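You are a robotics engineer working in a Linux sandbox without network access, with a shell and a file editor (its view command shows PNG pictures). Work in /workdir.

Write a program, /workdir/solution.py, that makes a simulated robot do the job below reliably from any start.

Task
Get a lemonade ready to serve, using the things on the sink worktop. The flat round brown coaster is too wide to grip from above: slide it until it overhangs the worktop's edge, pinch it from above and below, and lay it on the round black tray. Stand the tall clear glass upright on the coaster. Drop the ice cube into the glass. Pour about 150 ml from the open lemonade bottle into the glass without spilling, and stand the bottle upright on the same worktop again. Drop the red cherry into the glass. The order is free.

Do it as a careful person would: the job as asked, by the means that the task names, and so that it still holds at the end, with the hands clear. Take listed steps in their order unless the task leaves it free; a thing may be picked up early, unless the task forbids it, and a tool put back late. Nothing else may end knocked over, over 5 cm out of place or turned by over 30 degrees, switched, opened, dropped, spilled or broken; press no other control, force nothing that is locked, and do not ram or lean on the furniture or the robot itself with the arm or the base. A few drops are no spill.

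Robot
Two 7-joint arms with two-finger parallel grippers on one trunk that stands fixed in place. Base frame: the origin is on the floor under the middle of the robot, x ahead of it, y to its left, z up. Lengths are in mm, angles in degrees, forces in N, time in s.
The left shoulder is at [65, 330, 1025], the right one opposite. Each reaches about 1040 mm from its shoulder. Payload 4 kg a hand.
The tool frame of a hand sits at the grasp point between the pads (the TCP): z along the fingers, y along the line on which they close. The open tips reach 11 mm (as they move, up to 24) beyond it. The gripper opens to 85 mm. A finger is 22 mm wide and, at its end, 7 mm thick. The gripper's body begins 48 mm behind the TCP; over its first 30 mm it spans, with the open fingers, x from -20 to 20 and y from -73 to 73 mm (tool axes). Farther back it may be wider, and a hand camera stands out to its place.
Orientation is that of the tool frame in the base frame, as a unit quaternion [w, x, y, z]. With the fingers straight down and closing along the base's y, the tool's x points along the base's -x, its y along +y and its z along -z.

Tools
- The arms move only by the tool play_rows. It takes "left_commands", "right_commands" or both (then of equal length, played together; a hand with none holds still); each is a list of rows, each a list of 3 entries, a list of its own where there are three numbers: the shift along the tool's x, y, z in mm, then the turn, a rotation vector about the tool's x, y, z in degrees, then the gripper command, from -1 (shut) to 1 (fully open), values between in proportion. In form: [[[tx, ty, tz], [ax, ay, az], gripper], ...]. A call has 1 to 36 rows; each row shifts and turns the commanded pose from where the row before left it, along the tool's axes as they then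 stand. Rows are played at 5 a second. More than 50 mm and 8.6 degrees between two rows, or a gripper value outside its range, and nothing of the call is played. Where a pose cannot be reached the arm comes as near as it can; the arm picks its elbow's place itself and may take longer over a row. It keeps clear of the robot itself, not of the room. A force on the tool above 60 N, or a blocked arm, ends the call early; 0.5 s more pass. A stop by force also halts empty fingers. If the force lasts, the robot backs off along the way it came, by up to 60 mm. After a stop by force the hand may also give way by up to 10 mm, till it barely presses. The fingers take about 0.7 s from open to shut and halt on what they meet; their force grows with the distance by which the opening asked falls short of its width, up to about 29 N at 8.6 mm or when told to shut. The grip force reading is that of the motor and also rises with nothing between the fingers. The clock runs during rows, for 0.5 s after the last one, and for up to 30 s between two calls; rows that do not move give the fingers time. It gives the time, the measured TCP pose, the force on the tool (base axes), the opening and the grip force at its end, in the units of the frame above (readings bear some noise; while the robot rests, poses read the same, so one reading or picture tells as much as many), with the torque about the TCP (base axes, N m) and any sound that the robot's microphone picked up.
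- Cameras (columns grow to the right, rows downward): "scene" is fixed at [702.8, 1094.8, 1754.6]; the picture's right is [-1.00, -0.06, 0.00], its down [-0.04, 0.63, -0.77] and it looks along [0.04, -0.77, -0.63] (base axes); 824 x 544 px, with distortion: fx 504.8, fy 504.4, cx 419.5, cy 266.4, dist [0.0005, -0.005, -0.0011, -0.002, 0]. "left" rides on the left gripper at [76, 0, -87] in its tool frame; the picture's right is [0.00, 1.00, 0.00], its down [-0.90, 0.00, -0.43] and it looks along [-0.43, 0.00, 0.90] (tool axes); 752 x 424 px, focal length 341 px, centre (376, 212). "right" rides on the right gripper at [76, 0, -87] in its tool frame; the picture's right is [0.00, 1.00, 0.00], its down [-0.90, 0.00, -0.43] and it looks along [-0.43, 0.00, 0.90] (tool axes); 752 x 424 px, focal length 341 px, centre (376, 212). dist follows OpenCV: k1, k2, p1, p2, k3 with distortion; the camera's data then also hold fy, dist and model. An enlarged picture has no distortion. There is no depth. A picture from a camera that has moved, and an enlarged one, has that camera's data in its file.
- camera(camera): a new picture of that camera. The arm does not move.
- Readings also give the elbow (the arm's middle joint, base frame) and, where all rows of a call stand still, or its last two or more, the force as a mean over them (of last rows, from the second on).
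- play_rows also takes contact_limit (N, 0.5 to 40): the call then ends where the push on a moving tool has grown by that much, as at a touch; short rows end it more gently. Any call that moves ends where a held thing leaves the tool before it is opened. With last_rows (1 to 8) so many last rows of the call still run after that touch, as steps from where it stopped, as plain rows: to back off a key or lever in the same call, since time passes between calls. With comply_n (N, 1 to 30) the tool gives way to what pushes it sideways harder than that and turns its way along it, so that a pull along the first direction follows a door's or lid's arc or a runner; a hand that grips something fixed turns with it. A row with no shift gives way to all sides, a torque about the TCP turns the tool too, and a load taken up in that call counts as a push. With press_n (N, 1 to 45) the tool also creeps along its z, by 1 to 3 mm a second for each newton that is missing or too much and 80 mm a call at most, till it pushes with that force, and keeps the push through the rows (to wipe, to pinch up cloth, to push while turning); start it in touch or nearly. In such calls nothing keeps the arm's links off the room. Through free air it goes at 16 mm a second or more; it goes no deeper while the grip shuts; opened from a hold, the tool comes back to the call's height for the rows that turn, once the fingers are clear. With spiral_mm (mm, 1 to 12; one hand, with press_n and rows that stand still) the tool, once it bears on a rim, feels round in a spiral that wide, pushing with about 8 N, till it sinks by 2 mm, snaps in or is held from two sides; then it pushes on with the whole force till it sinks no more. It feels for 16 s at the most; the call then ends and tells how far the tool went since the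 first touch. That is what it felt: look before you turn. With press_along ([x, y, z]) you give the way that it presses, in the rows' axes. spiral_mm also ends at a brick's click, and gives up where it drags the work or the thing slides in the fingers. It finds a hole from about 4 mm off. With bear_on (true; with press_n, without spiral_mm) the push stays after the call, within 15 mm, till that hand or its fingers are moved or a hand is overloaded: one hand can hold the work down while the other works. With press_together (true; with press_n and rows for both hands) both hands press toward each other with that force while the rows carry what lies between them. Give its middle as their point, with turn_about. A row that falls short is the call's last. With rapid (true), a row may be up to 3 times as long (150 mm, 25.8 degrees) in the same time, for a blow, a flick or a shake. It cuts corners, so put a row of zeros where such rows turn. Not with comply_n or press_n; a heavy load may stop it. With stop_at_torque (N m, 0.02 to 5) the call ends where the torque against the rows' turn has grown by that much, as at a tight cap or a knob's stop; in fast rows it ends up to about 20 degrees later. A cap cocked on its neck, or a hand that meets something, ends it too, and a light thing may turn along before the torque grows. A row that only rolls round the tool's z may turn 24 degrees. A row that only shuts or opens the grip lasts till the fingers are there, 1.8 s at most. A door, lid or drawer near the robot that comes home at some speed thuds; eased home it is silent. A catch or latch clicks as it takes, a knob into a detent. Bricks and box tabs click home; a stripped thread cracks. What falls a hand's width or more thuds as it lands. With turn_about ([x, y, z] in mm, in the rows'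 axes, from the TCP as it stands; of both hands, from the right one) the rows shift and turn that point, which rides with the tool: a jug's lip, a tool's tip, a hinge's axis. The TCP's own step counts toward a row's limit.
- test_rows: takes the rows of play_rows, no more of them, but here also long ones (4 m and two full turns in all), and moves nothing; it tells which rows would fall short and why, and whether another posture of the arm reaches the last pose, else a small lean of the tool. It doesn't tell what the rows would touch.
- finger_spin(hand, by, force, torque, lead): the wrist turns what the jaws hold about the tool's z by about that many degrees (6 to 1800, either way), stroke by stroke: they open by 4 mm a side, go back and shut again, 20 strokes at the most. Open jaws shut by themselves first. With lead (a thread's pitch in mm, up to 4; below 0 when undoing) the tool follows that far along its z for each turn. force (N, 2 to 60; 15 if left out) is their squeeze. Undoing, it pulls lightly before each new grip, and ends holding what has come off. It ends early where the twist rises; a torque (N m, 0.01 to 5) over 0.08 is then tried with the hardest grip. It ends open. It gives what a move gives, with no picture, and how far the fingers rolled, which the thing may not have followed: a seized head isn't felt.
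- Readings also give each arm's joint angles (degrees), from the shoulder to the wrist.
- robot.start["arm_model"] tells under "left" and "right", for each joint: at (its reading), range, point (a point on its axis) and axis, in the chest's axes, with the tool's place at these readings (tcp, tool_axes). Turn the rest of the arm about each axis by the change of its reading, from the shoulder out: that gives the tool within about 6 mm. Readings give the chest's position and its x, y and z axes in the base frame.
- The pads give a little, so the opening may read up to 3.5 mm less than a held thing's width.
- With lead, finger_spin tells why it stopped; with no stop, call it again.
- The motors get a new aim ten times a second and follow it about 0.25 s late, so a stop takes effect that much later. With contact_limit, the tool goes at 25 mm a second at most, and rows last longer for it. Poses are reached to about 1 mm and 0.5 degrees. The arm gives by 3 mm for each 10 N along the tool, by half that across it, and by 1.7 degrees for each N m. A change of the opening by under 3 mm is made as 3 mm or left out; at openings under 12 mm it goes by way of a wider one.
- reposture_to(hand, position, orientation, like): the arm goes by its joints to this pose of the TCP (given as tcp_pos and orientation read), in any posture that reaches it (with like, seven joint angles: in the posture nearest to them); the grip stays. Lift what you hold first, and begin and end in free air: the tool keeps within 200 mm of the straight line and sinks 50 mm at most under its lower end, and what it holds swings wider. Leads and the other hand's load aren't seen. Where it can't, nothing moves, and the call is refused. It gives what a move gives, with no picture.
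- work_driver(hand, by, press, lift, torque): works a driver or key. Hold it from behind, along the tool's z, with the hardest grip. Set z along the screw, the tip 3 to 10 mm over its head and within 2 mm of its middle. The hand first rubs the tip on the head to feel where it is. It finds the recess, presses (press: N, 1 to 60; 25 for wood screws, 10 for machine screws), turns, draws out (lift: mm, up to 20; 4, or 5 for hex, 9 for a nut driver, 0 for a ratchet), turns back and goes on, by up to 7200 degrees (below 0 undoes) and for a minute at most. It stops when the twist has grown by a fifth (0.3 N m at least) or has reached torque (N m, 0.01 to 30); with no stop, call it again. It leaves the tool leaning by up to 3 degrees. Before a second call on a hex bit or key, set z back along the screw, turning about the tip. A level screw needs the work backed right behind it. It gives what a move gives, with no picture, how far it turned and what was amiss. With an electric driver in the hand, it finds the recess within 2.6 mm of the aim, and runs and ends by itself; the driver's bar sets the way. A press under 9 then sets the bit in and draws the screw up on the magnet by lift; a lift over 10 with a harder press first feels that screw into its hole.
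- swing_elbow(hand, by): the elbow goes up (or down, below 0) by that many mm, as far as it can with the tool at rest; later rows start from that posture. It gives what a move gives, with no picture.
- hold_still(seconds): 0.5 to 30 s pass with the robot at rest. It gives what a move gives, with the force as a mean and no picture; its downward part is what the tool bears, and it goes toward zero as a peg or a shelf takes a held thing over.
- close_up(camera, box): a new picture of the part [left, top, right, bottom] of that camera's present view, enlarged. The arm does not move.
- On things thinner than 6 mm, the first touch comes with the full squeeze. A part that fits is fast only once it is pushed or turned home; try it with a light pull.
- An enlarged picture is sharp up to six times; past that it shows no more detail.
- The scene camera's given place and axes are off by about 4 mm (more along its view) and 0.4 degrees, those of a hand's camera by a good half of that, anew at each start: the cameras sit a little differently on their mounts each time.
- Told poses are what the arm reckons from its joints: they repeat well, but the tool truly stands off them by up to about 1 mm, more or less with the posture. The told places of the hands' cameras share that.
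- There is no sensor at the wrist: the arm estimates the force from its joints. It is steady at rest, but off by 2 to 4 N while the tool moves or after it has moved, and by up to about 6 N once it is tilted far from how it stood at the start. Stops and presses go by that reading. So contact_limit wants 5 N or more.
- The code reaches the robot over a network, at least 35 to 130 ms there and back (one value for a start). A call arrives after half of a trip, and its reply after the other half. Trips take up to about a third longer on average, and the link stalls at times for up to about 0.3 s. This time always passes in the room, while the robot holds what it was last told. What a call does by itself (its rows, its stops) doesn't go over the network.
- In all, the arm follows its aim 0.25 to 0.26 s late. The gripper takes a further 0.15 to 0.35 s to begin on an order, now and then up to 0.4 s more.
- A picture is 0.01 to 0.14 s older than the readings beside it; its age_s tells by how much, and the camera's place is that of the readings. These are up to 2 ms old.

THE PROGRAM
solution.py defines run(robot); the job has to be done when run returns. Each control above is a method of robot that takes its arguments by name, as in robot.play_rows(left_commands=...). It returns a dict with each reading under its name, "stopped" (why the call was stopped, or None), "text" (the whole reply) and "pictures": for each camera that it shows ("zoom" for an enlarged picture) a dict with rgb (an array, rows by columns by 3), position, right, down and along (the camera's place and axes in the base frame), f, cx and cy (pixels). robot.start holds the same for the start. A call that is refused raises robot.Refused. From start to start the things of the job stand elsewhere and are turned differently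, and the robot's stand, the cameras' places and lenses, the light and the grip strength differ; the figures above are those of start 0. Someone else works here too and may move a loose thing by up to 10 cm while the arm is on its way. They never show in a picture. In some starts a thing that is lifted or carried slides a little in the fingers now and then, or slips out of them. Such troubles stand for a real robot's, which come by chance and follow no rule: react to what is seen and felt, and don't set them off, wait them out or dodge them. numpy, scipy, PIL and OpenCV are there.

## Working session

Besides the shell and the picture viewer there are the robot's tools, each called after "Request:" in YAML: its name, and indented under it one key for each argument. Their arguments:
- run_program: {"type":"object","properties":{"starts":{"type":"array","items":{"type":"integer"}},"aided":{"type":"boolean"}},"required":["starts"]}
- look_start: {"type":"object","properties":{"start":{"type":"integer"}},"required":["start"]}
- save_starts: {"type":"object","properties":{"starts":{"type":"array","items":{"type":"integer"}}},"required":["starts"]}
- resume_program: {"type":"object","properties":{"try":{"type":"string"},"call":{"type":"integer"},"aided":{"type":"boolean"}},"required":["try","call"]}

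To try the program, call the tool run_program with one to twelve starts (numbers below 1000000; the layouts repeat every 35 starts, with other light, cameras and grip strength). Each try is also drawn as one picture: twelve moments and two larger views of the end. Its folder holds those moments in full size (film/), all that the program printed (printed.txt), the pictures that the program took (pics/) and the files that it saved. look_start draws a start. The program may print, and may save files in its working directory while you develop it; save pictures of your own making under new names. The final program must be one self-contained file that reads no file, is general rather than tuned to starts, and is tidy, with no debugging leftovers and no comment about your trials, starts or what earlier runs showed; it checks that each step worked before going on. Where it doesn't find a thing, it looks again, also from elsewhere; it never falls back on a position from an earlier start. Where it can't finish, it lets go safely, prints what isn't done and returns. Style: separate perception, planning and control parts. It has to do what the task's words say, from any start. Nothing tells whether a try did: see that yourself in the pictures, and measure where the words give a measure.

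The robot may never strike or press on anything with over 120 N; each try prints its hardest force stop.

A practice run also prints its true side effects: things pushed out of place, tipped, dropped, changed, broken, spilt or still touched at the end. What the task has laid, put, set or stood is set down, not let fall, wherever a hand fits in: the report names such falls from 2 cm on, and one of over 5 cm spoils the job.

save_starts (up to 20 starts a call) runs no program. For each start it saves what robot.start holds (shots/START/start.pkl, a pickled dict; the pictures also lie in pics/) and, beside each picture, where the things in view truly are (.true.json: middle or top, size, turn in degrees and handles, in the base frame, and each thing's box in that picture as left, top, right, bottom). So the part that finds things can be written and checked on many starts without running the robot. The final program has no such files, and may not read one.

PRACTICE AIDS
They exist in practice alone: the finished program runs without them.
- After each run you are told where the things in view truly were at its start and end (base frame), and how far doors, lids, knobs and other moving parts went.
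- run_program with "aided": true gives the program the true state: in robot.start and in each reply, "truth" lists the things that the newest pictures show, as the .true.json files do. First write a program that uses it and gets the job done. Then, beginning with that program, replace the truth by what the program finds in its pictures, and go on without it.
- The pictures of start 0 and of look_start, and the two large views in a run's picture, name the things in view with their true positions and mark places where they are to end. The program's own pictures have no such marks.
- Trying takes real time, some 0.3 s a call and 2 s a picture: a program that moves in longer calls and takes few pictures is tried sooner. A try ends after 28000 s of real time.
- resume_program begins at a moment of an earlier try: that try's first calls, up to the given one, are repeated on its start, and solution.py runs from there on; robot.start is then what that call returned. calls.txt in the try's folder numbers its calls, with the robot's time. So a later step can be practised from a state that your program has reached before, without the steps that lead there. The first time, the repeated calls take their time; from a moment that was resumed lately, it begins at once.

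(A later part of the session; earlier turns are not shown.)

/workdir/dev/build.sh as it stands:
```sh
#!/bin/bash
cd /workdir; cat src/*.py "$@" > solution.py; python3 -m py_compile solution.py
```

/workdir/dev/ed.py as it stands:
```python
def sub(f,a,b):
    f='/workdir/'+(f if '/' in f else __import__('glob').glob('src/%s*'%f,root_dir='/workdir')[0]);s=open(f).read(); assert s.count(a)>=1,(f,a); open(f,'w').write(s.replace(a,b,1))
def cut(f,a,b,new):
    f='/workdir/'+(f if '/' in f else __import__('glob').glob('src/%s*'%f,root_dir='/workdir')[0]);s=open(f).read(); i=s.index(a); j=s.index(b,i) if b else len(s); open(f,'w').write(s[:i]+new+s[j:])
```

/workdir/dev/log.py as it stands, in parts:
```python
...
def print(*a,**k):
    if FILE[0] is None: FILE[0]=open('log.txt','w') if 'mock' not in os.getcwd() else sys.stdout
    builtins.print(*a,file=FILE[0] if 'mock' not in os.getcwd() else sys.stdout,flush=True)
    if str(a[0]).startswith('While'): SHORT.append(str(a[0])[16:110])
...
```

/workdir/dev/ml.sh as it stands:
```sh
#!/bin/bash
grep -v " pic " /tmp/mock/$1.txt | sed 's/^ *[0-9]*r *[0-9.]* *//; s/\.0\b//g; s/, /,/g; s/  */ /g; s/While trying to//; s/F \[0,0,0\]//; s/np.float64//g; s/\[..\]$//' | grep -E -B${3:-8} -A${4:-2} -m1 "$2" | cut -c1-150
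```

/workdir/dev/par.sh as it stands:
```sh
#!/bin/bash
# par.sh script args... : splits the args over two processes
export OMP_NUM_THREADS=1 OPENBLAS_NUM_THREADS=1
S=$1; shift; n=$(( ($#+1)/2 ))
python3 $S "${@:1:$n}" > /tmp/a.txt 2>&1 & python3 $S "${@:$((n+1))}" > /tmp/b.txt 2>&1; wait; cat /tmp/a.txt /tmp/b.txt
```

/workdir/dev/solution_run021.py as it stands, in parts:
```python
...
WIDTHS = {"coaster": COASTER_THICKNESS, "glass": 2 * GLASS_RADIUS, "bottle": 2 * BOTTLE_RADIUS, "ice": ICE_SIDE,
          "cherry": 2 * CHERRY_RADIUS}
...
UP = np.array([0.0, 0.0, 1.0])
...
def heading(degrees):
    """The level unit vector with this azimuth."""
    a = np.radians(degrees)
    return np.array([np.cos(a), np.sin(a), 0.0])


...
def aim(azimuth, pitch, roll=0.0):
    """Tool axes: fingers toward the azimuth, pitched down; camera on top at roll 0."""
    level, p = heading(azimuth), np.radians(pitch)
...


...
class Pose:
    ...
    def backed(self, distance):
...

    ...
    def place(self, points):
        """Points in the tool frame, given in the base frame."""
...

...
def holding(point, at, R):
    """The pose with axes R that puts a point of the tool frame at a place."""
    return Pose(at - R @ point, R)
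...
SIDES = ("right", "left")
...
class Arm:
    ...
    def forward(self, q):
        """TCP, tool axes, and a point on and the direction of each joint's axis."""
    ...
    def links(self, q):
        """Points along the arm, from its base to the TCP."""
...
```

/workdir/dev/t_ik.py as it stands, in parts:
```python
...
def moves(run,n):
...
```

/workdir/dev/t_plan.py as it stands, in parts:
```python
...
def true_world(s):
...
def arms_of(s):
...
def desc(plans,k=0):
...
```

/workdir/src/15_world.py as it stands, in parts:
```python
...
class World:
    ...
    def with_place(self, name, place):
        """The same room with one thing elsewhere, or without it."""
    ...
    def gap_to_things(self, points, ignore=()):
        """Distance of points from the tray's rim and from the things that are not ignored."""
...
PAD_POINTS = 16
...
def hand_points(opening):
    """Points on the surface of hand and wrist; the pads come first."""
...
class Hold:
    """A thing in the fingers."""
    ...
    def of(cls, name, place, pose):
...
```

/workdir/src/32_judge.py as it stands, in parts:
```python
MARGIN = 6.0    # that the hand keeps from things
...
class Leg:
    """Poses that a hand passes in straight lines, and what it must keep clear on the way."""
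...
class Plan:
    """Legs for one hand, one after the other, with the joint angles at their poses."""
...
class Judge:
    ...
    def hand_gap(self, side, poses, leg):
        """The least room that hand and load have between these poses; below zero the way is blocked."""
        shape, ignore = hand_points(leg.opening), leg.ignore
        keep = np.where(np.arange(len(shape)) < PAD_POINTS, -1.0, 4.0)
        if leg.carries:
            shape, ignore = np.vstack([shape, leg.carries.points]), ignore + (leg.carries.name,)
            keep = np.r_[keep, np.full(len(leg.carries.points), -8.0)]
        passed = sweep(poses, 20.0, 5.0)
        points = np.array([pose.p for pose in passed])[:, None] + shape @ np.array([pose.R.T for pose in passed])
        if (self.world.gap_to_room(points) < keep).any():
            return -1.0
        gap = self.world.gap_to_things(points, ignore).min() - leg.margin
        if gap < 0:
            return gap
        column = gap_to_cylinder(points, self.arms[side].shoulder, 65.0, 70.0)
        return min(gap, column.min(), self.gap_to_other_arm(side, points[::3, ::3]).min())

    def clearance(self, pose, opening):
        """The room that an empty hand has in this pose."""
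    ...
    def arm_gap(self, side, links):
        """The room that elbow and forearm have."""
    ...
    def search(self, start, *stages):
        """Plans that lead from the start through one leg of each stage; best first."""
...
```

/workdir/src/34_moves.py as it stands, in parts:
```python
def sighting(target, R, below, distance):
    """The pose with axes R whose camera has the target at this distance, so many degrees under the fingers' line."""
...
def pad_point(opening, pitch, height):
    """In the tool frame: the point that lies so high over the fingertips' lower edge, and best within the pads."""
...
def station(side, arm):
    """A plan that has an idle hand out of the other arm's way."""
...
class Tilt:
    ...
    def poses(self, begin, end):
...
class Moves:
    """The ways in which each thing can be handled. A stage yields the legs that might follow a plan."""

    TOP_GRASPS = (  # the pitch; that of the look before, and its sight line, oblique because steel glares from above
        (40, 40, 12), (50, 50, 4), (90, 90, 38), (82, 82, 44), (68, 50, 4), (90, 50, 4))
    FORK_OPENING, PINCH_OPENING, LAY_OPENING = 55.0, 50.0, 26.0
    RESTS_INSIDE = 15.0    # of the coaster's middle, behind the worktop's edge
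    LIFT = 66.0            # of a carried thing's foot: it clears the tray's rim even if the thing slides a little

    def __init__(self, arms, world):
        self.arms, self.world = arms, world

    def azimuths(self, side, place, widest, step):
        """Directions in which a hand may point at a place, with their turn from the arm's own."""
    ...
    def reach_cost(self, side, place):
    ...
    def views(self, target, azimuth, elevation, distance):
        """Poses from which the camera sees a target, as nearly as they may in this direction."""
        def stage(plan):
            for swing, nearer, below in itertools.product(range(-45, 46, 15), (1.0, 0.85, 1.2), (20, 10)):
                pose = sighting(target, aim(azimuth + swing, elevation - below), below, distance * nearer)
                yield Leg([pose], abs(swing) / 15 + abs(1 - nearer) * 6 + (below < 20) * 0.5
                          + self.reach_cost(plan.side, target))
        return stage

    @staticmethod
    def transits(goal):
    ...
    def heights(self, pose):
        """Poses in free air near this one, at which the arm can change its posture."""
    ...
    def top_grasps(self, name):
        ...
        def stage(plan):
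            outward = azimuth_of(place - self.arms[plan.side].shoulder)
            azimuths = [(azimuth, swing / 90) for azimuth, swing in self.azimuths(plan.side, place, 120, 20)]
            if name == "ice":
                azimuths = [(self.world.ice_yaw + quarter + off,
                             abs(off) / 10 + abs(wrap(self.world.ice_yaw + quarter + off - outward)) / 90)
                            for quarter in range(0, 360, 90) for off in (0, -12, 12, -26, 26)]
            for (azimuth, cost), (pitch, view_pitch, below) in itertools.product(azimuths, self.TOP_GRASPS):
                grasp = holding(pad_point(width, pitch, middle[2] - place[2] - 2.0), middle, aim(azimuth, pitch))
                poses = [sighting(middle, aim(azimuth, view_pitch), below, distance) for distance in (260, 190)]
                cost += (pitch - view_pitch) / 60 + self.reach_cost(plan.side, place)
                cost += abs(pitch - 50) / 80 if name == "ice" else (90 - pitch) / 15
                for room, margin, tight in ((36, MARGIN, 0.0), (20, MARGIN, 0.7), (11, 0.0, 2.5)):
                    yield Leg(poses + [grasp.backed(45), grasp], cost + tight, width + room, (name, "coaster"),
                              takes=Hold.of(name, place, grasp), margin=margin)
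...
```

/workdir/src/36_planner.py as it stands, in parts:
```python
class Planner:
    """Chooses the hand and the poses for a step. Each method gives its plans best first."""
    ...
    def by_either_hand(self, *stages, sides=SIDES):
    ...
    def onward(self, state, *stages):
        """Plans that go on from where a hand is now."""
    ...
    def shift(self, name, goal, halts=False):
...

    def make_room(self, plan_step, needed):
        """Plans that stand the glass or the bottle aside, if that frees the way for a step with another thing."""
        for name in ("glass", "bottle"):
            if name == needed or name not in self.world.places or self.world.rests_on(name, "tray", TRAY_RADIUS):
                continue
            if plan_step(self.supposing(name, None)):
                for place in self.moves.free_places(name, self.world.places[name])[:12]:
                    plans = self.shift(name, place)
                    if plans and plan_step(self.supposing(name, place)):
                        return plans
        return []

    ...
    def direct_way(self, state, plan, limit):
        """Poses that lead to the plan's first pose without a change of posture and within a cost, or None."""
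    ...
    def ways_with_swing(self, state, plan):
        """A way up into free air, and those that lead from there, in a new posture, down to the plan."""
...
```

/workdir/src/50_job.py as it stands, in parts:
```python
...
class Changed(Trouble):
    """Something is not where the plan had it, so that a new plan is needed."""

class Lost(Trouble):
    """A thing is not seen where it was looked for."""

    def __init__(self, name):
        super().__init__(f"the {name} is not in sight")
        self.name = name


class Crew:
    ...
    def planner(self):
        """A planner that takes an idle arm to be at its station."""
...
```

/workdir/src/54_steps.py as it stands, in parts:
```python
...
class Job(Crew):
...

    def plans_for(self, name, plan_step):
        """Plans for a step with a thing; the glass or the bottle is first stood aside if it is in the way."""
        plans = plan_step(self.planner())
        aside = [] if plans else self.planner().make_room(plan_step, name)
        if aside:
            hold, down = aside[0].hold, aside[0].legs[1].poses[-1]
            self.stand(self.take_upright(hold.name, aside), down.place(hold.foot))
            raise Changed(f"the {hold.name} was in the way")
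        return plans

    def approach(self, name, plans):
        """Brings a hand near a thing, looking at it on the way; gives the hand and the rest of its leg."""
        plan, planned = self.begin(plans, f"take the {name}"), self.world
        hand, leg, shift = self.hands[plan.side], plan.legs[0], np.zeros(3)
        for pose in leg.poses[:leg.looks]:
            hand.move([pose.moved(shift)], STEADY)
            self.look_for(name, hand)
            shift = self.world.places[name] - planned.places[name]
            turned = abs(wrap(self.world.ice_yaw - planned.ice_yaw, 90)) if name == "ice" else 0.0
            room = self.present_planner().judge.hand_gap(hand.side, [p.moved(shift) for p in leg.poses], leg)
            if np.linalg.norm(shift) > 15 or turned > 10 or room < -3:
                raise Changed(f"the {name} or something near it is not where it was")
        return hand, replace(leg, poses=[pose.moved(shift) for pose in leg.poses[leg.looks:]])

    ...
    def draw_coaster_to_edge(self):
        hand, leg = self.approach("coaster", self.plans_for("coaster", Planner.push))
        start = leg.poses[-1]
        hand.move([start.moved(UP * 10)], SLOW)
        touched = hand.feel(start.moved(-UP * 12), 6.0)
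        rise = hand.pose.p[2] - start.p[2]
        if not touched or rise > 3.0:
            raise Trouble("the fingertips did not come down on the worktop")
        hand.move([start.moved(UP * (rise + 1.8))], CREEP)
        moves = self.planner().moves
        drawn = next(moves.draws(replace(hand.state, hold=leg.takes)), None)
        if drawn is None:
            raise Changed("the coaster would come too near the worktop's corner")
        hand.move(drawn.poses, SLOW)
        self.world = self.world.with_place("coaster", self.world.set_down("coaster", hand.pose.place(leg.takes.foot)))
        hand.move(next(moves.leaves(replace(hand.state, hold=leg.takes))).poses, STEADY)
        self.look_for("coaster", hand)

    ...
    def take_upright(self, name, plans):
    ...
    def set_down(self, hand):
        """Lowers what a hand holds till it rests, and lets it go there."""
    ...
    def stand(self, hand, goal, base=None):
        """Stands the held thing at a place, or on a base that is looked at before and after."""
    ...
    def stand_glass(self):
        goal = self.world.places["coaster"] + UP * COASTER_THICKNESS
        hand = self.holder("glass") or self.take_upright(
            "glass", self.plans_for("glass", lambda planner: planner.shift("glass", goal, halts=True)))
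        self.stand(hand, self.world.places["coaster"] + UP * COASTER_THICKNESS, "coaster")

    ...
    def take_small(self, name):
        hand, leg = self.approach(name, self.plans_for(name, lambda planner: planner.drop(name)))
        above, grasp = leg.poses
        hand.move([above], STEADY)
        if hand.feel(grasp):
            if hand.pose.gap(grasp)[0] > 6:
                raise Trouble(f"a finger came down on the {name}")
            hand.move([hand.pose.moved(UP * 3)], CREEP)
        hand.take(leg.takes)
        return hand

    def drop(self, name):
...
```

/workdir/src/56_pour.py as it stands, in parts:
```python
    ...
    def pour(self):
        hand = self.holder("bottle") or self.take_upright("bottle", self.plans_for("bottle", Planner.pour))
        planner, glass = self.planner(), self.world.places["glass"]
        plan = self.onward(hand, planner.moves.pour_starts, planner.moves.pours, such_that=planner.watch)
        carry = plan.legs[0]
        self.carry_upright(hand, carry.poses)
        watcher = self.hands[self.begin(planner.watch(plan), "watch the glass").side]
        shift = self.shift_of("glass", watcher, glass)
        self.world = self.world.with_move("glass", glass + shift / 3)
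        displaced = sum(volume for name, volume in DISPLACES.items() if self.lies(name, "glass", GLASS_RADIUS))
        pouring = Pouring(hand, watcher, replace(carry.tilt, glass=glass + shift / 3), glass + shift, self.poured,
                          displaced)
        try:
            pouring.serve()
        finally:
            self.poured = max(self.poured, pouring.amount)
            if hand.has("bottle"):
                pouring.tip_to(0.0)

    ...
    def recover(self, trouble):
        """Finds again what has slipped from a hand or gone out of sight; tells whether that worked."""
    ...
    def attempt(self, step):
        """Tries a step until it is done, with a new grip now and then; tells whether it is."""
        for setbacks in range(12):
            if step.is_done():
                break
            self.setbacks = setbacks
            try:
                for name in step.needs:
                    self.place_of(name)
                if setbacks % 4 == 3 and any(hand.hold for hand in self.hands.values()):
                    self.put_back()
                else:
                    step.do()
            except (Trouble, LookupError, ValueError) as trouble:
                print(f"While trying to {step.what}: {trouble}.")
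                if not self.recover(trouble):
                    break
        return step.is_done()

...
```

```bash
cd /workdir; grep -v " pic " /tmp/mock/78.txt | grep -B3 "inspect 106" | cut -c1-150; cat > dev/t_dbg.py <<'E'
import sys,re;sys.path.insert(0,'/workdir/dev')
from t_plan import *
s=8;W=true_world(s);arms=arms_of(s);by={k:station(k,arms[k]) for k in SIDES}
W=W.with_place('coaster',np.array([690,65,914.])).with_place('glass',np.array([690,65,920.])).with_place('ice',None).with_place('bottle',np.array([531,410,910.])).with_place('cherry',np.array([544,-69,910.]))
l=[x for x in open('/tmp/mock/78.txt') if ' r play' in x][-1];q=np.array(eval(re.search(r'q (\[.*?\])',l)[1]),float);p,R,_,_=arms['right'].forward(q[None]);st=Plan('right',(Pose(p[0],R[0]),),(q,))
pl=Planner(arms,W,by);plan=pl.drop('cherry')[0];J=pl.judge
print(q,p,'clear',J.clearance(st.poses[0],85),'hand',J.hand_gap('right',[st.poses[0]]*2,Leg([])),'arm',J.arm_gap('right',arms['right'].links(q[None])))
t=time.time();print(pl.direct_way(st,plan,99) is not None,time.time()-t,len(pl.onward(st,pl.moves.heights(st.poses[0]))),len(pl.ways_with_swing(st,plan)[1]),time.time()-t)
E
python3 dev/t_dbg.py
```

```text
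   54r  0.0  266.7 l repo  0 [290, 658, 1270] F [0, 0, 0] w 85.0 0 q [-55, 0, 0, 68, 0, 91, 0]   ['']
   54r  0.0  272.7 r repo  0 [452, 65, 1270] F [0, 0, 0] w 85.0 0 q [82, 38, 20, 45, -126, -103, 66]   ['']
   54r  0.0  274.5 r play  6 [452, 65, 1020] F [0, 0, 0] w 85.0 0 q [77, 52, 14, 61, -135, -96, 62]   ['']
      inspect 106 cherry [544. -69. 910.] True None [-1, -2, 0]
[  77.   52.   14.   61. -135.  -96.   62.] [[ 454.07104695   60.45303757 1020.9501841 ]] clear 71.65316046602231 hand 65.65316046602231 arm [85.99467538]
True 0.1419663429260254 6 6 0.43784332275390625
```

```bash
cd /workdir; grep -v " pic " /tmp/mock/78.txt | grep -E "look .*(glass|stand)" | tail -5 | cut -c1-150;  grep -v " pic " /tmp/mock/78.txt | grep -B8 "cherry into the glass: the right hand was" | sed 's/np.float64//g; s/ q \[[^]]*\]//' | cut -c1-170; grep -A30 Traceback /tmp/mock/78.txt | grep -v "^ *[~^]" | grep -o "in [a-z_<>]*$" | tr '\n' ' '
```

```text
      look 76 stand:coaster None err [0, -1, 0]
      look 78 stand:glass None err [1, 0, 0]
      look 90 drop:glass None err [1, 0, 0] MOVED bottle [-51. -23.   0.] err [-1, 1, 0]
      look 93 drop:glass None err [-1, 1, 0]
      look 96 drop:glass None err [2, 0, 0]
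   51r  0.0  237.4 r play  3 [585, -44, 977] F [0, 0, 0] w 56.0 0   ['']
      look 102 approach:cherry None err [1, -2, 0]
   51r  0.0  239.0 r play  3 [537, -73, 982] F [0, 0, 0] w 56.0 0   ['']
   51r  0.1  243.2 r play 18 [543, -70, 938] F [0, 0, 0] w 56.0 0   ['']
   51r  0.0  244.0 r play  1 [543, -70, 938] F [0, 0, 0] w 28.0 0   ['']
   51r  0.0  244.8 r play  1 [543, -70, 938] F [0, 0, 0] w 22.0 0   ['']
   51r  0.0  245.6 r play  1 [543, -70, 938] F [0, 0, 0] w 20 28   ['']
   51r  0.0  246.1 r play  3 [543, -70, 982] F [0, 0, 0] w 17.7 0 cherry[11, 31, -44] t0 thing left ['']
While trying to drop the cherry into the glass: the right hand was stopped: thing left.
--
    return cv2.Rodrigues(np.asarray(axis, float) * np.radians(degrees))[0]
           ~~~~~~~~~~~~~^^^^^^^^^^^^^^^^^^^^^^^^^^^^^^^^^^^^^^^^^^^^^^^
  File "/workdir/dev/mock.py", line 99, in late
    def late(*a): raise TimeoutError
                  ^^^^^^^^^^^^^^^^^^
TimeoutError

UNDONE crash
UNDONE; crash; ml 0; clock 275; drop the cherry into the glass: the right hand was stopped: thing left.; drop the cherry into the glass: no way was found to take the cher
in run in work in attempt in drop in take_small in plans_for in <lambda> in drop in by_either_hand in <genexpr> in search 
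```

```bash
cd /workdir; python3 - <<'E'
import sys;sys.path.insert(0,'dev')
from ed import *
sub('36','''    def make_room(self, plan_step, needed):
        """Plans that stand the glass or the bottle aside, if that frees the way for a step with another thing."""
        for name in ("glass", "bottle"):
            if name == needed or name''','''    def make_room(self, plan_step, needed):
        """Plans that stand the glass or the bottle aside, if that frees the way for a step that needs other things."""
        for name in ("glass", "bottle"):
            if name in needed or name''')
sub('54','''    def plans_for(self, name, plan_step):
        """Plans for a step with a thing;''','''    def plans_for(self, plan_step, *needed):
        """Plans for a step with these things;''')
sub('54','make_room(plan_step, name)','make_room(plan_step, needed)')
sub('54','self.plans_for("coaster", Planner.push)','self.plans_for(Planner.push, "coaster")')
sub('54','self.plans_for("glass", lambda planner: planner.shift("glass", goal, halts=True))','self.plans_for(lambda planner: planner.shift("glass", goal, halts=True), "glass")')
sub('54','self.plans_for(name, lambda planner: planner.drop(name))','self.plans_for(lambda planner: planner.drop(name), name, "glass")')
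sub('56','self.plans_for("bottle", Planner.pour)','self.plans_for(Planner.pour, "bottle", "glass")')
cut('34','                grasp = holding(pad_point','        return stage\n\n    def drops','''                R = aim(azimuth, pitch)
                poses = [sighting(middle, aim(azimuth, view_pitch), below, distance) for distance in (260, 190)]
                cost += (pitch - view_pitch) / 60 + self.reach_cost(plan.side, place)
                cost += abs(pitch - 50) / 80 if name == "ice" else (90 - pitch) / 15
                for room, margin, off, tight in self.FITS:
                    grasp = holding(pad_point(width, pitch, middle[2] - place[2] - 2.0),
                                    middle + heading(azimuth) * off * width, R)
                    yield Leg(poses + [grasp.backed(45), grasp], cost + tight, width + room, (name, "coaster"),
                              takes=Hold.of(name, place, grasp), margin=margin)
''')
sub('34','''    FORK_OPENING,''','''    FITS = (  # room between the pads, margin, how far off the thing's middle (of its width), and the cost of that
        (36, MARGIN, 0, 0.0), (20, MARGIN, 0, 0.7), (11, 0.0, 0, 2.5), (11, 0.0, -0.3, 4.0), (11, 0.0, 0.3, 4.0))
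    FORK_OPENING,''')
E
cat > dev/t_rim.py <<'E'
import sys;sys.path.insert(0,'/workdir/dev')
from t_plan import *
s=0;W=true_world(s);arms=arms_of(s);by={k:station(k,arms[k]) for k in SIDES};T=W.places['tray']
W=W.with_place('coaster',T+UP*4).with_place('glass',T+UP*10).with_place('ice',None).with_place('cherry',None)
for name in sys.argv[1:]:
  for r in (62,90,135,144,149,179,182,186,192):
    o=[];t=time.time()
    for a in (110,150,180,215,250):
        c=W.set_down(name,T+heading(a)*r);pl=Planner(arms,replace(W.with_place(name,c),ice_yaw=a*1.3),by);o.append(desc(pl.by_either_hand(pl.moves.top_grasps(name))))
    print(name,r,*o,'%.0fs'%(time.time()-t),flush=True)
E
dev/build.sh; timeout 560 dev/par.sh dev/t_rim.py cherry ice
```

```text
cherry 62 l7.6(-17,68>-17) l8.0(19,68>19) r7.9(50,68>50) l8.4(-25,50>-25) r8.5(25,50>25) 13s
cherry 90 l5.3(-36,68>-36) l5.7(-20,50>-20) r5.2(31,68>31) r5.6(67,68>67) r6.1(43,50>43) 7s
cherry 135 l7.5(-12,68>-12) l6.0(-19,90>-19) l4.0(-5,90>-5) r5.4(26,90>26) r7.6(20,68>20) 11s
cherry 144 l8.1(-72,68>-72) l6.3(-19,90>-19) l6.5(-6,90>-6) r7.2(26,90>26) r8.0(60,68>60) 13s
cherry 149 l9.6(-51,68>-51) l7.7(-19,90>-19) l7.9(-6,90>-6) r8.7(26,90>26) r9.5(60,68>60) 12s
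cherry 179 l4.6(10,90>10) l3.7(61,90>61) l4.1(-87,82>-87) r4.1(126,90>126) l5.8(-14,68>-14) 14s
cherry 182 l8.7(-69,90>-69) l4.0(61,90>61) l4.4(-87,82>-87) r4.3(126,90>126) r10.7(77,90>77) 12s
cherry 186 l7.3(-69,90>-69) l7.6(-18,82>-18) l7.9(-8,90>-8) r7.8(26,90>26) r9.9(57,90>57) 12s
cherry 192 l4.6(-68,90>-68) l6.1(-18,82>-18) l6.4(-8,90>-8) r6.3(26,90>26) r8.5(57,90>57) 10s
ice 62 l3.6(-36,50>-37) l4.8(3,50>3) l4.4(-23,50>-23) r3.5(9,50>9) r3.7(54,50>54) 8s
ice 90 l3.2(-36,50>-37) l3.5(14,50>14) l3.3(-36,50>-36) r3.2(9,50>9) r3.4(54,50>54) 3s
ice 135 l6.5(-37,68>-37) l7.6(3,68>3) l6.3(-36,68>-36) r6.4(9,68>9) r6.7(54,68>54) 11s
ice 144 l9.4(-49,68>-49) l10.3(-10,68>-10) l8.9(-24,68>-24) r7.9(9,68>9) r8.1(66,68>66) 18s
ice 149 l10.9(-63,68>-63) NONE l10.4(-10,68>-10) r9.0(21,68>21) r8.3(54,68>54) 18s
ice 179 l8.1(-153,90>-153) l7.1(-100,90>-100) l6.7(-100,82>-100) r5.7(-68,82>-68) r6.6(-9,68>-9) 18s
ice 182 l8.2(-153,90>-153) NONE l6.9(-100,82>-100) l6.1(-54,50>-54) r7.8(43,68>43) 17s
ice 186 l10.1(-49,90>-49) l10.9(-10,90>-10) l9.9(-10,50>-10) r9.1(21,39>21) r8.8(66,50>66) 17s
ice 192 l8.7(-37,90>-37) l9.6(3,90>3) l8.3(-23,50>-23) r5.8(35,50>35) r5.2(66,39>66) 14s
```

```bash
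cd /workdir; python3 - <<'E'
import sys;sys.path.insert(0,'dev')
from ed import *
sub('32','''        if gap < 0:
            return gap
''','''        if leg.takes:
            shutting = [hand_points(width)[:PAD_POINTS] for width in np.arange(WIDTHS[leg.takes.name], leg.opening, 12)]
            gap = min(gap, self.world.gap_to_things(poses[-1].place(shutting), ignore).min())
        if gap < 0:
            return gap
''')
E
sed -i 's/(62,90,135,144,149,179,182,186,192)/(149,179,182,186)/' dev/t_rim.py; dev/build.sh; awk 'length>120{print FILENAME": "FNR}' src/*.py; timeout 560 dev/par.sh dev/t_rim.py cherry ice;  dev/par.sh dev/mock.py 78 72| cut -c1-500
```

```text
cherry 149 l9.6(-51,68>-51) l7.7(-19,90>-19) l7.9(-6,90>-6) r8.7(26,90>26) r9.5(60,68>60) 11s
cherry 179 l9.7(-69,68>-69) NONE r9.5(-4,68>-4) NONE NONE 9s
cherry 182 l8.7(-69,90>-69) NONE l8.0(-7,90>-7) NONE r10.7(77,90>77) 10s
cherry 186 l7.3(-69,90>-69) l7.6(-18,82>-18) l7.9(-8,90>-8) r7.8(26,90>26) r9.9(57,90>57) 12s
ice 149 l10.9(-63,68>-63) NONE l10.4(-10,68>-10) r9.0(21,68>21) r8.3(54,68>54) 21s
ice 179 NONE NONE NONE r10.4(35,68>35) r9.6(66,68>66) 19s
ice 182 l11.7(-63,90>-63) NONE l11.0(-10,90>-10) r10.8(35,90>35) r11.8(66,90>66) 14s
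ice 186 l10.1(-49,90>-49) l10.9(-10,90>-10) l9.9(-10,50>-10) r9.1(21,39>21) r8.9(66,50>66) 13s
78 OK sim 432 cpu 63 vol 154 swings 14 hits [] []
72 FAIL sim 118 cpu 240 vol 0 swings 9 hits [] ['lay the coaster on the tray: no way was found to take the coaster.', 'lay the coaster on the tray: no way was found to take the coaster.', 'lay the coaster on the tray: no way was found to take the coaster.', 'lay the coaster on the tray: no way was found to take the coaster.', 'lay the coaster on the tray: no way was found to take the coaster.', 'lay the coaster on the tray: no way was found to take the coaster.']
```

```bash
cd /workdir; python3 - <<'E'
import sys;sys.path.insert(0,'dev')
from ed import *
sub('50','''class Lost(Trouble):''','''class Blocked(Trouble):
    """There is no plan for a step while the things stand as they do."""


class Lost(Trouble):''')
cut('54','        plans = plan_step(self.planner())','    def approach','''        plans = plan_step(self.planner())
        if plans:
            return plans
        aside = self.planner().make_room(plan_step, needed)
        if not aside:
            raise Blocked(f"no hand can get at the {needed[0]}")
        hold, down = aside[0].hold, aside[0].legs[1].poses[-1]
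        self.stand(self.take_upright(hold.name, aside), down.place(hold.foot))
        raise Changed(f"the {hold.name} was in the way")

''')
sub('56','if not self.recover(trouble):','if isinstance(trouble, Blocked) or not self.recover(trouble):')
E
dev/par.sh dev/mock.py 72 87 | cut -c1-500; dev/build.sh dev/log.py
```

```text
72 FAIL sim 132 cpu 240 vol 0 swings 9 hits [] ['lay the coaster on the tray: no hand can get at the coaster.', 'drop the ice into the glass: no hand can get at the ice.', 'recent call last):']
87 OK sim 569 cpu 98 vol 153 swings 20 hits [] ['lay the coaster on the tray: the right hand was stopped: its load is gone.', 'lay the coaster on the tray: the glass was in the way.', 'pour the lemonade: the left hand has no way to go on.', 'pour the lemonade: the left hand has no way to go on.']
```

Request:
run_program:
  starts: [156,157,158,159,160,163,164,165,167,168,169,171]

```text
start 156: the program ran to its end; ended at 489 s after 376 calls; force stops 0; side effects: none; picture: runs/024_start156/film.png
truly, at the start (base frame, mm): coaster middle [604.0, -322.0, 913.0], turned 144.0 degrees; round tray middle [720.0, 50.0, 922.0], turned 180.0 degrees; tall glass middle [924.0, -375.0, 985.0], turned -33.0 degrees; ice cube middle [636.0, 322.0, 922.0], turned 145.0 degrees; lemonade bottle middle [710.0, 528.0, 1026.0], turned -59.0 degrees; right sink unit worktop top [788.0, 90.0, 910.0], turned -90.0 degrees; cocktail cherry middle [560.0, -130.0, 919.0], turned 180.0 degrees
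truly, at the end (base frame, mm): coaster middle [719.0, 48.0, 917.0], turned 142.0 degrees; round tray middle [720.0, 50.0, 922.0], turned 180.0 degrees; tall glass middle [718.0, 49.0, 995.0], turned 4.0 degrees; lemonade bottle middle [709.0, 529.0, 1026.0], turned -59.0 degrees; right sink unit worktop top [788.0, 90.0, 910.0], turned -90.0 degrees; lid middle [850.0, 400.0, 918.0], turned 180.0 degrees
truly, parts that move: spray bottle trigger turns from 0 (shut) to 20 (open) degrees: -0 at the start, -0 to -0 on the way, -0 at the end
UNDONE; []; ml 150; clock 488

start 157: the program ran to its end; ended at 550 s after 405 calls; force stops 0; side effects: none; picture: runs/024_start157/film.png
truly, at the start (base frame, mm): coaster middle [656.0, -515.0, 913.0], turned 108.0 degrees; round tray middle [720.0, -50.0, 922.0], turned 180.0 degrees; tall glass middle [526.0, -492.0, 985.0], turned 110.0 degrees; ice cube middle [557.0, 229.0, 922.0], turned -131.0 degrees; lemonade bottle middle [774.0, 249.0, 1026.0], turned 134.0 degrees; right sink unit worktop top [788.0, -10.0, 910.0], turned -90.0 degrees; cocktail cherry middle [560.0, -230.0, 919.0], turned 180.0 degrees
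truly, at the end (base frame, mm): coaster middle [719.0, -51.0, 917.0], turned 103.0 degrees; round tray middle [720.0, -50.0, 922.0], turned 180.0 degrees; tall glass middle [717.0, -51.0, 995.0], turned 148.0 degrees; lemonade bottle middle [780.0, 247.0, 1026.0], turned 123.0 degrees; right sink unit worktop top [788.0, -10.0, 910.0], turned -90.0 degrees; lid middle [850.0, 300.0, 918.0], turned 180.0 degrees; washing-up liquid middle [998.0, 90.0, 1022.0], turned -100.0 degrees
truly, parts that move: spray bottle trigger turns from 0 (shut) to 20 (open) degrees: -0 at the start, -0 to -0 on the way, -0 at the end; sink unit cupboard door turns from 0 (shut) to 94 (open) degrees: 0 at the start, 0 to 0 on the way, 0 at the end
UNDONE; []; ml 151; clock 550; lay the coaster on the tray: the glass was in the way.

start 158: the program ran to its end; ended at 550 s after 395 calls; force stops 0; side effects: none; picture: runs/024_start158/film.png
truly, at the start (base frame, mm): coaster middle [752.0, -371.0, 913.0], turned 69.0 degrees; round tray middle [720.0, 100.0, 922.0], turned 180.0 degrees; tall glass middle [875.0, -271.0, 985.0], turned 158.0 degrees; ice cube middle [577.0, 501.0, 922.0], turned 36.0 degrees; lemonade bottle middle [803.0, 352.0, 1026.0], turned 89.0 degrees; right sink unit worktop top [788.0, 140.0, 910.0], turned -90.0 degrees; cocktail cherry middle [560.0, -80.0, 919.0], turned 180.0 degrees
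truly, at the end (base frame, mm): coaster middle [730.0, 99.0, 917.0], turned 66.0 degrees; round tray middle [720.0, 100.0, 922.0], turned 180.0 degrees; tall glass middle [730.0, 99.0, 995.0], turned -173.0 degrees; lemonade bottle middle [804.0, 351.0, 1026.0], turned 84.0 degrees; right sink unit worktop top [788.0, 140.0, 910.0], turned -90.0 degrees; lid middle [850.0, 450.0, 918.0], turned 180.0 degrees; washing-up liquid middle [998.0, 240.0, 1022.0], turned -100.0 degrees
truly, parts that move: spray bottle trigger turns from 0 (shut) to 20 (open) degrees: -0 at the start, -0 to -0 on the way, -0 at the end
UNDONE; []; ml 149; clock 550; lay the coaster on the tray: the coaster is not in sight.; lay the coaster on the tray: no way was found to take the coaster.

start 159: the program ran to its end; ended at 531 s after 368 calls; force stops 0; side effects: none; picture: runs/024_start159/film.png
truly, at the start (base frame, mm): coaster middle [693.0, -416.0, 913.0], turned -68.0 degrees; round tray middle [770.0, 50.0, 922.0], turned 180.0 degrees; tall glass middle [726.0, -202.0, 985.0], turned 54.0 degrees; ice cube middle [702.0, 481.0, 922.0], turned -59.0 degrees; lemonade bottle middle [843.0, 520.0, 1026.0], turned 53.0 degrees; right sink unit worktop top [838.0, 90.0, 910.0], turned -90.0 degrees; cocktail cherry middle [610.0, -130.0, 919.0], turned 180.0 degrees
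truly, at the end (base frame, mm): coaster middle [771.0, 47.0, 917.0], turned -66.0 degrees; round tray middle [770.0, 50.0, 922.0], turned 180.0 degrees; tall glass middle [770.0, 46.0, 995.0], turned 41.0 degrees; lemonade bottle middle [843.0, 520.0, 1026.0], turned 58.0 degrees; right sink unit worktop top [838.0, 90.0, 910.0], turned -90.0 degrees; lid middle [900.0, 400.0, 918.0], turned 180.0 degrees
truly, parts that move: spray bottle trigger turns from 0 (shut) to 20 (open) degrees: -0 at the start, -0 to -0 on the way, -0 at the end; sink unit cupboard door turns from 0 (shut) to 94 (open) degrees: 0 at the start, 0 to 0 on the way, 0 at the end
UNDONE; []; ml 155; clock 531

start 160: the program ran to its end; ended at 529 s after 376 calls; force stops 0; side effects: none; picture: runs/024_start160/film.png
truly, at the start (base frame, mm): coaster middle [633.0, -107.0, 913.0], turned 49.0 degrees; round tray middle [720.0, 250.0, 922.0], turned 180.0 degrees; tall glass middle [930.0, -127.0, 985.0], turned -67.0 degrees; ice cube middle [524.0, 512.0, 922.0], turned 164.0 degrees; lemonade bottle middle [704.0, 706.0, 1026.0], turned -21.0 degrees; right sink unit worktop top [788.0, 290.0, 910.0], turned -90.0 degrees; cocktail cherry middle [560.0, 70.0, 919.0], turned 180.0 degrees
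truly, at the end (base frame, mm): coaster middle [716.0, 253.0, 917.0], turned 136.0 degrees; round tray middle [720.0, 250.0, 922.0], turned 180.0 degrees; tall glass middle [716.0, 251.0, 995.0], turned -37.0 degrees; lemonade bottle middle [701.0, 704.0, 1026.0], turned -21.0 degrees; right sink unit worktop top [788.0, 290.0, 910.0], turned -90.0 degrees; lid middle [850.0, 600.0, 918.0], turned 180.0 degrees
truly, parts that move: spray bottle trigger turns from 0 (shut) to 20 (open) degrees: -0 at the start, -0 to -0 on the way, -0 at the end
UNDONE; []; ml 154; clock 528

start 163: the program ran to its end; ended at 573 s after 382 calls; force stops 0; side effects: none; picture: runs/024_start163/film.png
truly, at the start (base frame, mm): coaster middle [780.0, -370.0, 913.0], turned 38.0 degrees; round tray middle [720.0, 0.0, 922.0], turned 180.0 degrees; tall glass middle [968.0, -298.0, 985.0], turned -161.0 degrees; ice cube middle [765.0, 324.0, 922.0], turned -132.0 degrees; lemonade bottle middle [661.0, 454.0, 1026.0], turned 122.0 degrees; right sink unit worktop top [788.0, 40.0, 910.0], turned -90.0 degrees; cocktail cherry middle [560.0, -180.0, 919.0], turned 180.0 degrees
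truly, at the end (base frame, mm): coaster middle [721.0, 0.0, 917.0], turned 52.0 degrees; round tray middle [720.0, 0.0, 922.0], turned 180.0 degrees; tall glass middle [721.0, 0.0, 995.0], turned -152.0 degrees; lemonade bottle middle [660.0, 454.0, 1026.0], turned 111.0 degrees; right sink unit worktop top [788.0, 40.0, 910.0], turned -90.0 degrees; lid middle [850.0, 350.0, 918.0], turned 180.0 degrees
truly, parts that move: spray bottle trigger turns from 0 (shut) to 20 (open) degrees: -0 at the start, -0 to -0 on the way, -0 at the end
UNDONE; []; ml 150; clock 572

start 164: the program ran to its end; ended at 1723 s after 911 calls; force stops 0; side effects: spare coaster tipped; spare coaster on the floor; spare coaster was dropped, not set down; coaster was let fall 94 cm into its place; picture: runs/024_start164/film.png
truly, at the start (base frame, mm): coaster middle [758.0, -129.0, 913.0], turned 66.0 degrees; round tray middle [720.0, 150.0, 922.0], turned 180.0 degrees; tall glass middle [771.0, -313.0, 985.0], turned -55.0 degrees; ice cube middle [759.0, 362.0, 922.0], turned 142.0 degrees; lemonade bottle middle [870.0, 386.0, 1026.0], turned 139.0 degrees; right sink unit worktop top [788.0, 190.0, 910.0], turned -90.0 degrees; cocktail cherry middle [560.0, -30.0, 919.0], turned 180.0 degrees
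truly, at the end (base frame, mm): coaster middle [370.0, -106.0, 3.0], turned 72.0 degrees; round tray middle [720.0, 150.0, 922.0], turned 180.0 degrees; tall glass middle [771.0, -313.0, 985.0], turned -55.0 degrees; lemonade bottle middle [870.0, 386.0, 1026.0], turned 139.0 degrees; right sink unit worktop top [788.0, 190.0, 910.0], turned -90.0 degrees; cocktail cherry middle [762.0, -304.0, 959.0], turned 110.0 degrees
truly, parts that move: sink unit cupboard door turns from 0 (shut) to 94 (open) degrees: 0 at the start, 0 to 0 on the way, 0 at the end
UNDONE; ['lay the coaster on the tray', 'stand the glass on the coaster', 'pour the lemonade']; ml 0; clock 1723; lay the coaster on the tray: the right hand was stopped: its load is gone.; lay the coaster on the tray: the coaster is not in sight.; lay the coaster on the tray: the coaster is not in sight.

start 165: the program ran to its end; ended at 808 s after 533 calls; force stops 0; side effects: none; picture: runs/024_start165/film.png
truly, at the start (base frame, mm): coaster middle [668.0, -340.0, 913.0], turned -2.0 degrees; round tray middle [770.0, 100.0, 922.0], turned 180.0 degrees; tall glass middle [887.0, -266.0, 985.0], turned -63.0 degrees; ice cube middle [563.0, 315.0, 922.0], turned 15.0 degrees; lemonade bottle middle [738.0, 487.0, 1026.0], turned 37.0 degrees; right sink unit worktop top [838.0, 140.0, 910.0], turned -90.0 degrees; cocktail cherry middle [610.0, -80.0, 919.0], turned 180.0 degrees
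truly, at the end (base frame, mm): coaster middle [771.0, 103.0, 917.0], turned -5.0 degrees; round tray middle [770.0, 100.0, 922.0], turned 180.0 degrees; tall glass middle [771.0, 103.0, 995.0], turned -42.0 degrees; lemonade bottle middle [741.0, 487.0, 1026.0], turned 39.0 degrees; right sink unit worktop top [838.0, 140.0, 910.0], turned -90.0 degrees; lid middle [900.0, 450.0, 918.0], turned 180.0 degrees
truly, parts that move: spray bottle trigger turns from 0 (shut) to 20 (open) degrees: -0 at the start, -0 to -0 on the way, -0 at the end; sink unit cupboard door turns from 0 (shut) to 94 (open) degrees: 0 at the start, 0 to 0 on the way, 0 at the end
UNDONE; []; ml 151; clock 808

start 167: the program ran to its end; ended at 653 s after 443 calls; force stops 0; side effects: cherry broken; picture: runs/024_start167/film.png
truly, at the start (base frame, mm): coaster middle [717.0, -257.0, 913.0], turned 175.0 degrees; round tray middle [720.0, 150.0, 922.0], turned 180.0 degrees; tall glass middle [764.0, -136.0, 985.0], turned 1.0 degrees; ice cube middle [781.0, 419.0, 922.0], turned 116.0 degrees; lemonade bottle middle [619.0, 602.0, 1026.0], turned -28.0 degrees; right sink unit worktop top [788.0, 190.0, 910.0], turned -90.0 degrees; cocktail cherry middle [560.0, -30.0, 919.0], turned 180.0 degrees
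truly, at the end (base frame, mm): coaster middle [721.0, 152.0, 917.0], turned -123.0 degrees; round tray middle [720.0, 150.0, 922.0], turned 180.0 degrees; tall glass middle [724.0, 155.0, 995.0], turned 6.0 degrees; lemonade bottle middle [619.0, 603.0, 1026.0], turned -38.0 degrees; right sink unit worktop top [788.0, 190.0, 910.0], turned -90.0 degrees; lid middle [850.0, 500.0, 918.0], turned 180.0 degrees
truly, parts that move: spray bottle trigger turns from 0 (shut) to 20 (open) degrees: -0 at the start, -0 to -0 on the way, -0 at the end; sink unit cupboard door turns from 0 (shut) to 94 (open) degrees: 0 at the start, 0 to 0 on the way, 0 at the end
UNDONE; []; ml 152; clock 652; lay the coaster on the tray: the coaster is not in sight.; drop the cherry into the glass: the right hand was stopped: stopped in row 2 (right hand): the; drop the cherry into the glass: the fingers shut to 18 mm and did not hold the cherry.; drop the cherry into the glass: the fingers shut to 18 mm and did not hold the cherry.

start 168: the program ran to its end; ended at 633 s after 463 calls; force stops 0; side effects: cherry broken; picture: runs/024_start168/film.png
truly, at the start (base frame, mm): coaster middle [660.0, -407.0, 913.0], turned -118.0 degrees; round tray middle [770.0, 0.0, 922.0], turned 180.0 degrees; tall glass middle [732.0, -284.0, 985.0], turned 98.0 degrees; ice cube middle [761.0, 373.0, 922.0], turned 60.0 degrees; lemonade bottle middle [613.0, 320.0, 1026.0], turned 104.0 degrees; right sink unit worktop top [838.0, 40.0, 910.0], turned -90.0 degrees; cocktail cherry middle [610.0, -180.0, 919.0], turned 180.0 degrees
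truly, at the end (base frame, mm): coaster middle [784.0, -5.0, 917.0], turned -110.0 degrees; round tray middle [770.0, 0.0, 922.0], turned 180.0 degrees; tall glass middle [783.0, -9.0, 995.0], turned 147.0 degrees; lemonade bottle middle [614.0, 320.0, 1026.0], turned 109.0 degrees; right sink unit worktop top [838.0, 40.0, 910.0], turned -90.0 degrees; lid middle [900.0, 350.0, 918.0], turned 180.0 degrees
truly, parts that move: spray bottle trigger turns from 0 (shut) to 20 (open) degrees: -0 at the start, -0 to -0 on the way, -0 at the end
UNDONE; []; ml 152; clock 632; drop the cherry into the glass: the fingers shut to 18 mm and did not hold the cherry.; drop the cherry into the glass: the fingers shut to 17 mm and did not hold the cherry.

start 169: the program ran to its end; ended at 554 s after 394 calls; force stops 0; side effects: none; picture: runs/024_start169/film.png
truly, at the start (base frame, mm): coaster middle [635.0, -285.0, 913.0], turned 19.0 degrees; round tray middle [720.0, 100.0, 922.0], turned 180.0 degrees; tall glass middle [855.0, -259.0, 985.0], turned -81.0 degrees; ice cube middle [686.0, 351.0, 922.0], turned 6.0 degrees; lemonade bottle middle [535.0, 403.0, 1026.0], turned -11.0 degrees; right sink unit worktop top [788.0, 140.0, 910.0], turned -90.0 degrees; cocktail cherry middle [560.0, -80.0, 919.0], turned 180.0 degrees
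truly, at the end (base frame, mm): coaster middle [714.0, 103.0, 917.0], turned 0.0 degrees; round tray middle [720.0, 100.0, 922.0], turned 180.0 degrees; tall glass middle [710.0, 102.0, 995.0], turned -53.0 degrees; lemonade bottle middle [536.0, 403.0, 1026.0], turned -22.0 degrees; right sink unit worktop top [788.0, 140.0, 910.0], turned -90.0 degrees
truly, parts that move: spray bottle trigger turns from 0 (shut) to 20 (open) degrees: -0 at the start, -0 to -0 on the way, -0 at the end
UNDONE; []; ml 151; clock 554; lay the coaster on the tray: the coaster is not in sight.

start 171: the program ran to its end; ended at 503 s after 377 calls; force stops 0; side effects: none; picture: runs/024_start171/film.png
truly, at the start (base frame, mm): coaster middle [558.0, -341.0, 913.0], turned 15.0 degrees; round tray middle [720.0, 50.0, 922.0], turned 180.0 degrees; tall glass middle [921.0, -336.0, 985.0], turned -173.0 degrees; ice cube middle [764.0, 382.0, 922.0], turned 78.0 degrees; lemonade bottle middle [746.0, 490.0, 1026.0], turned -162.0 degrees; right sink unit worktop top [788.0, 90.0, 910.0], turned -90.0 degrees; cocktail cherry middle [560.0, -130.0, 919.0], turned 180.0 degrees
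truly, at the end (base frame, mm): coaster middle [719.0, 52.0, 917.0], turned 22.0 degrees; round tray middle [720.0, 50.0, 922.0], turned 180.0 degrees; tall glass middle [718.0, 55.0, 995.0], turned -143.0 degrees; lemonade bottle middle [745.0, 488.0, 1026.0], turned -162.0 degrees; right sink unit worktop top [788.0, 90.0, 910.0], turned -90.0 degrees; lid middle [850.0, 400.0, 918.0], turned 180.0 degrees
truly, parts that move: spray bottle trigger turns from 0 (shut) to 20 (open) degrees: -0 at the start, -0 to -0 on the way, -0 at the end; sink unit cupboard door turns from 0 (shut) to 94 (open) degrees: 0 at the start, 0 to 0 on the way, 0 at the end
UNDONE; []; ml 145; clock 502
```

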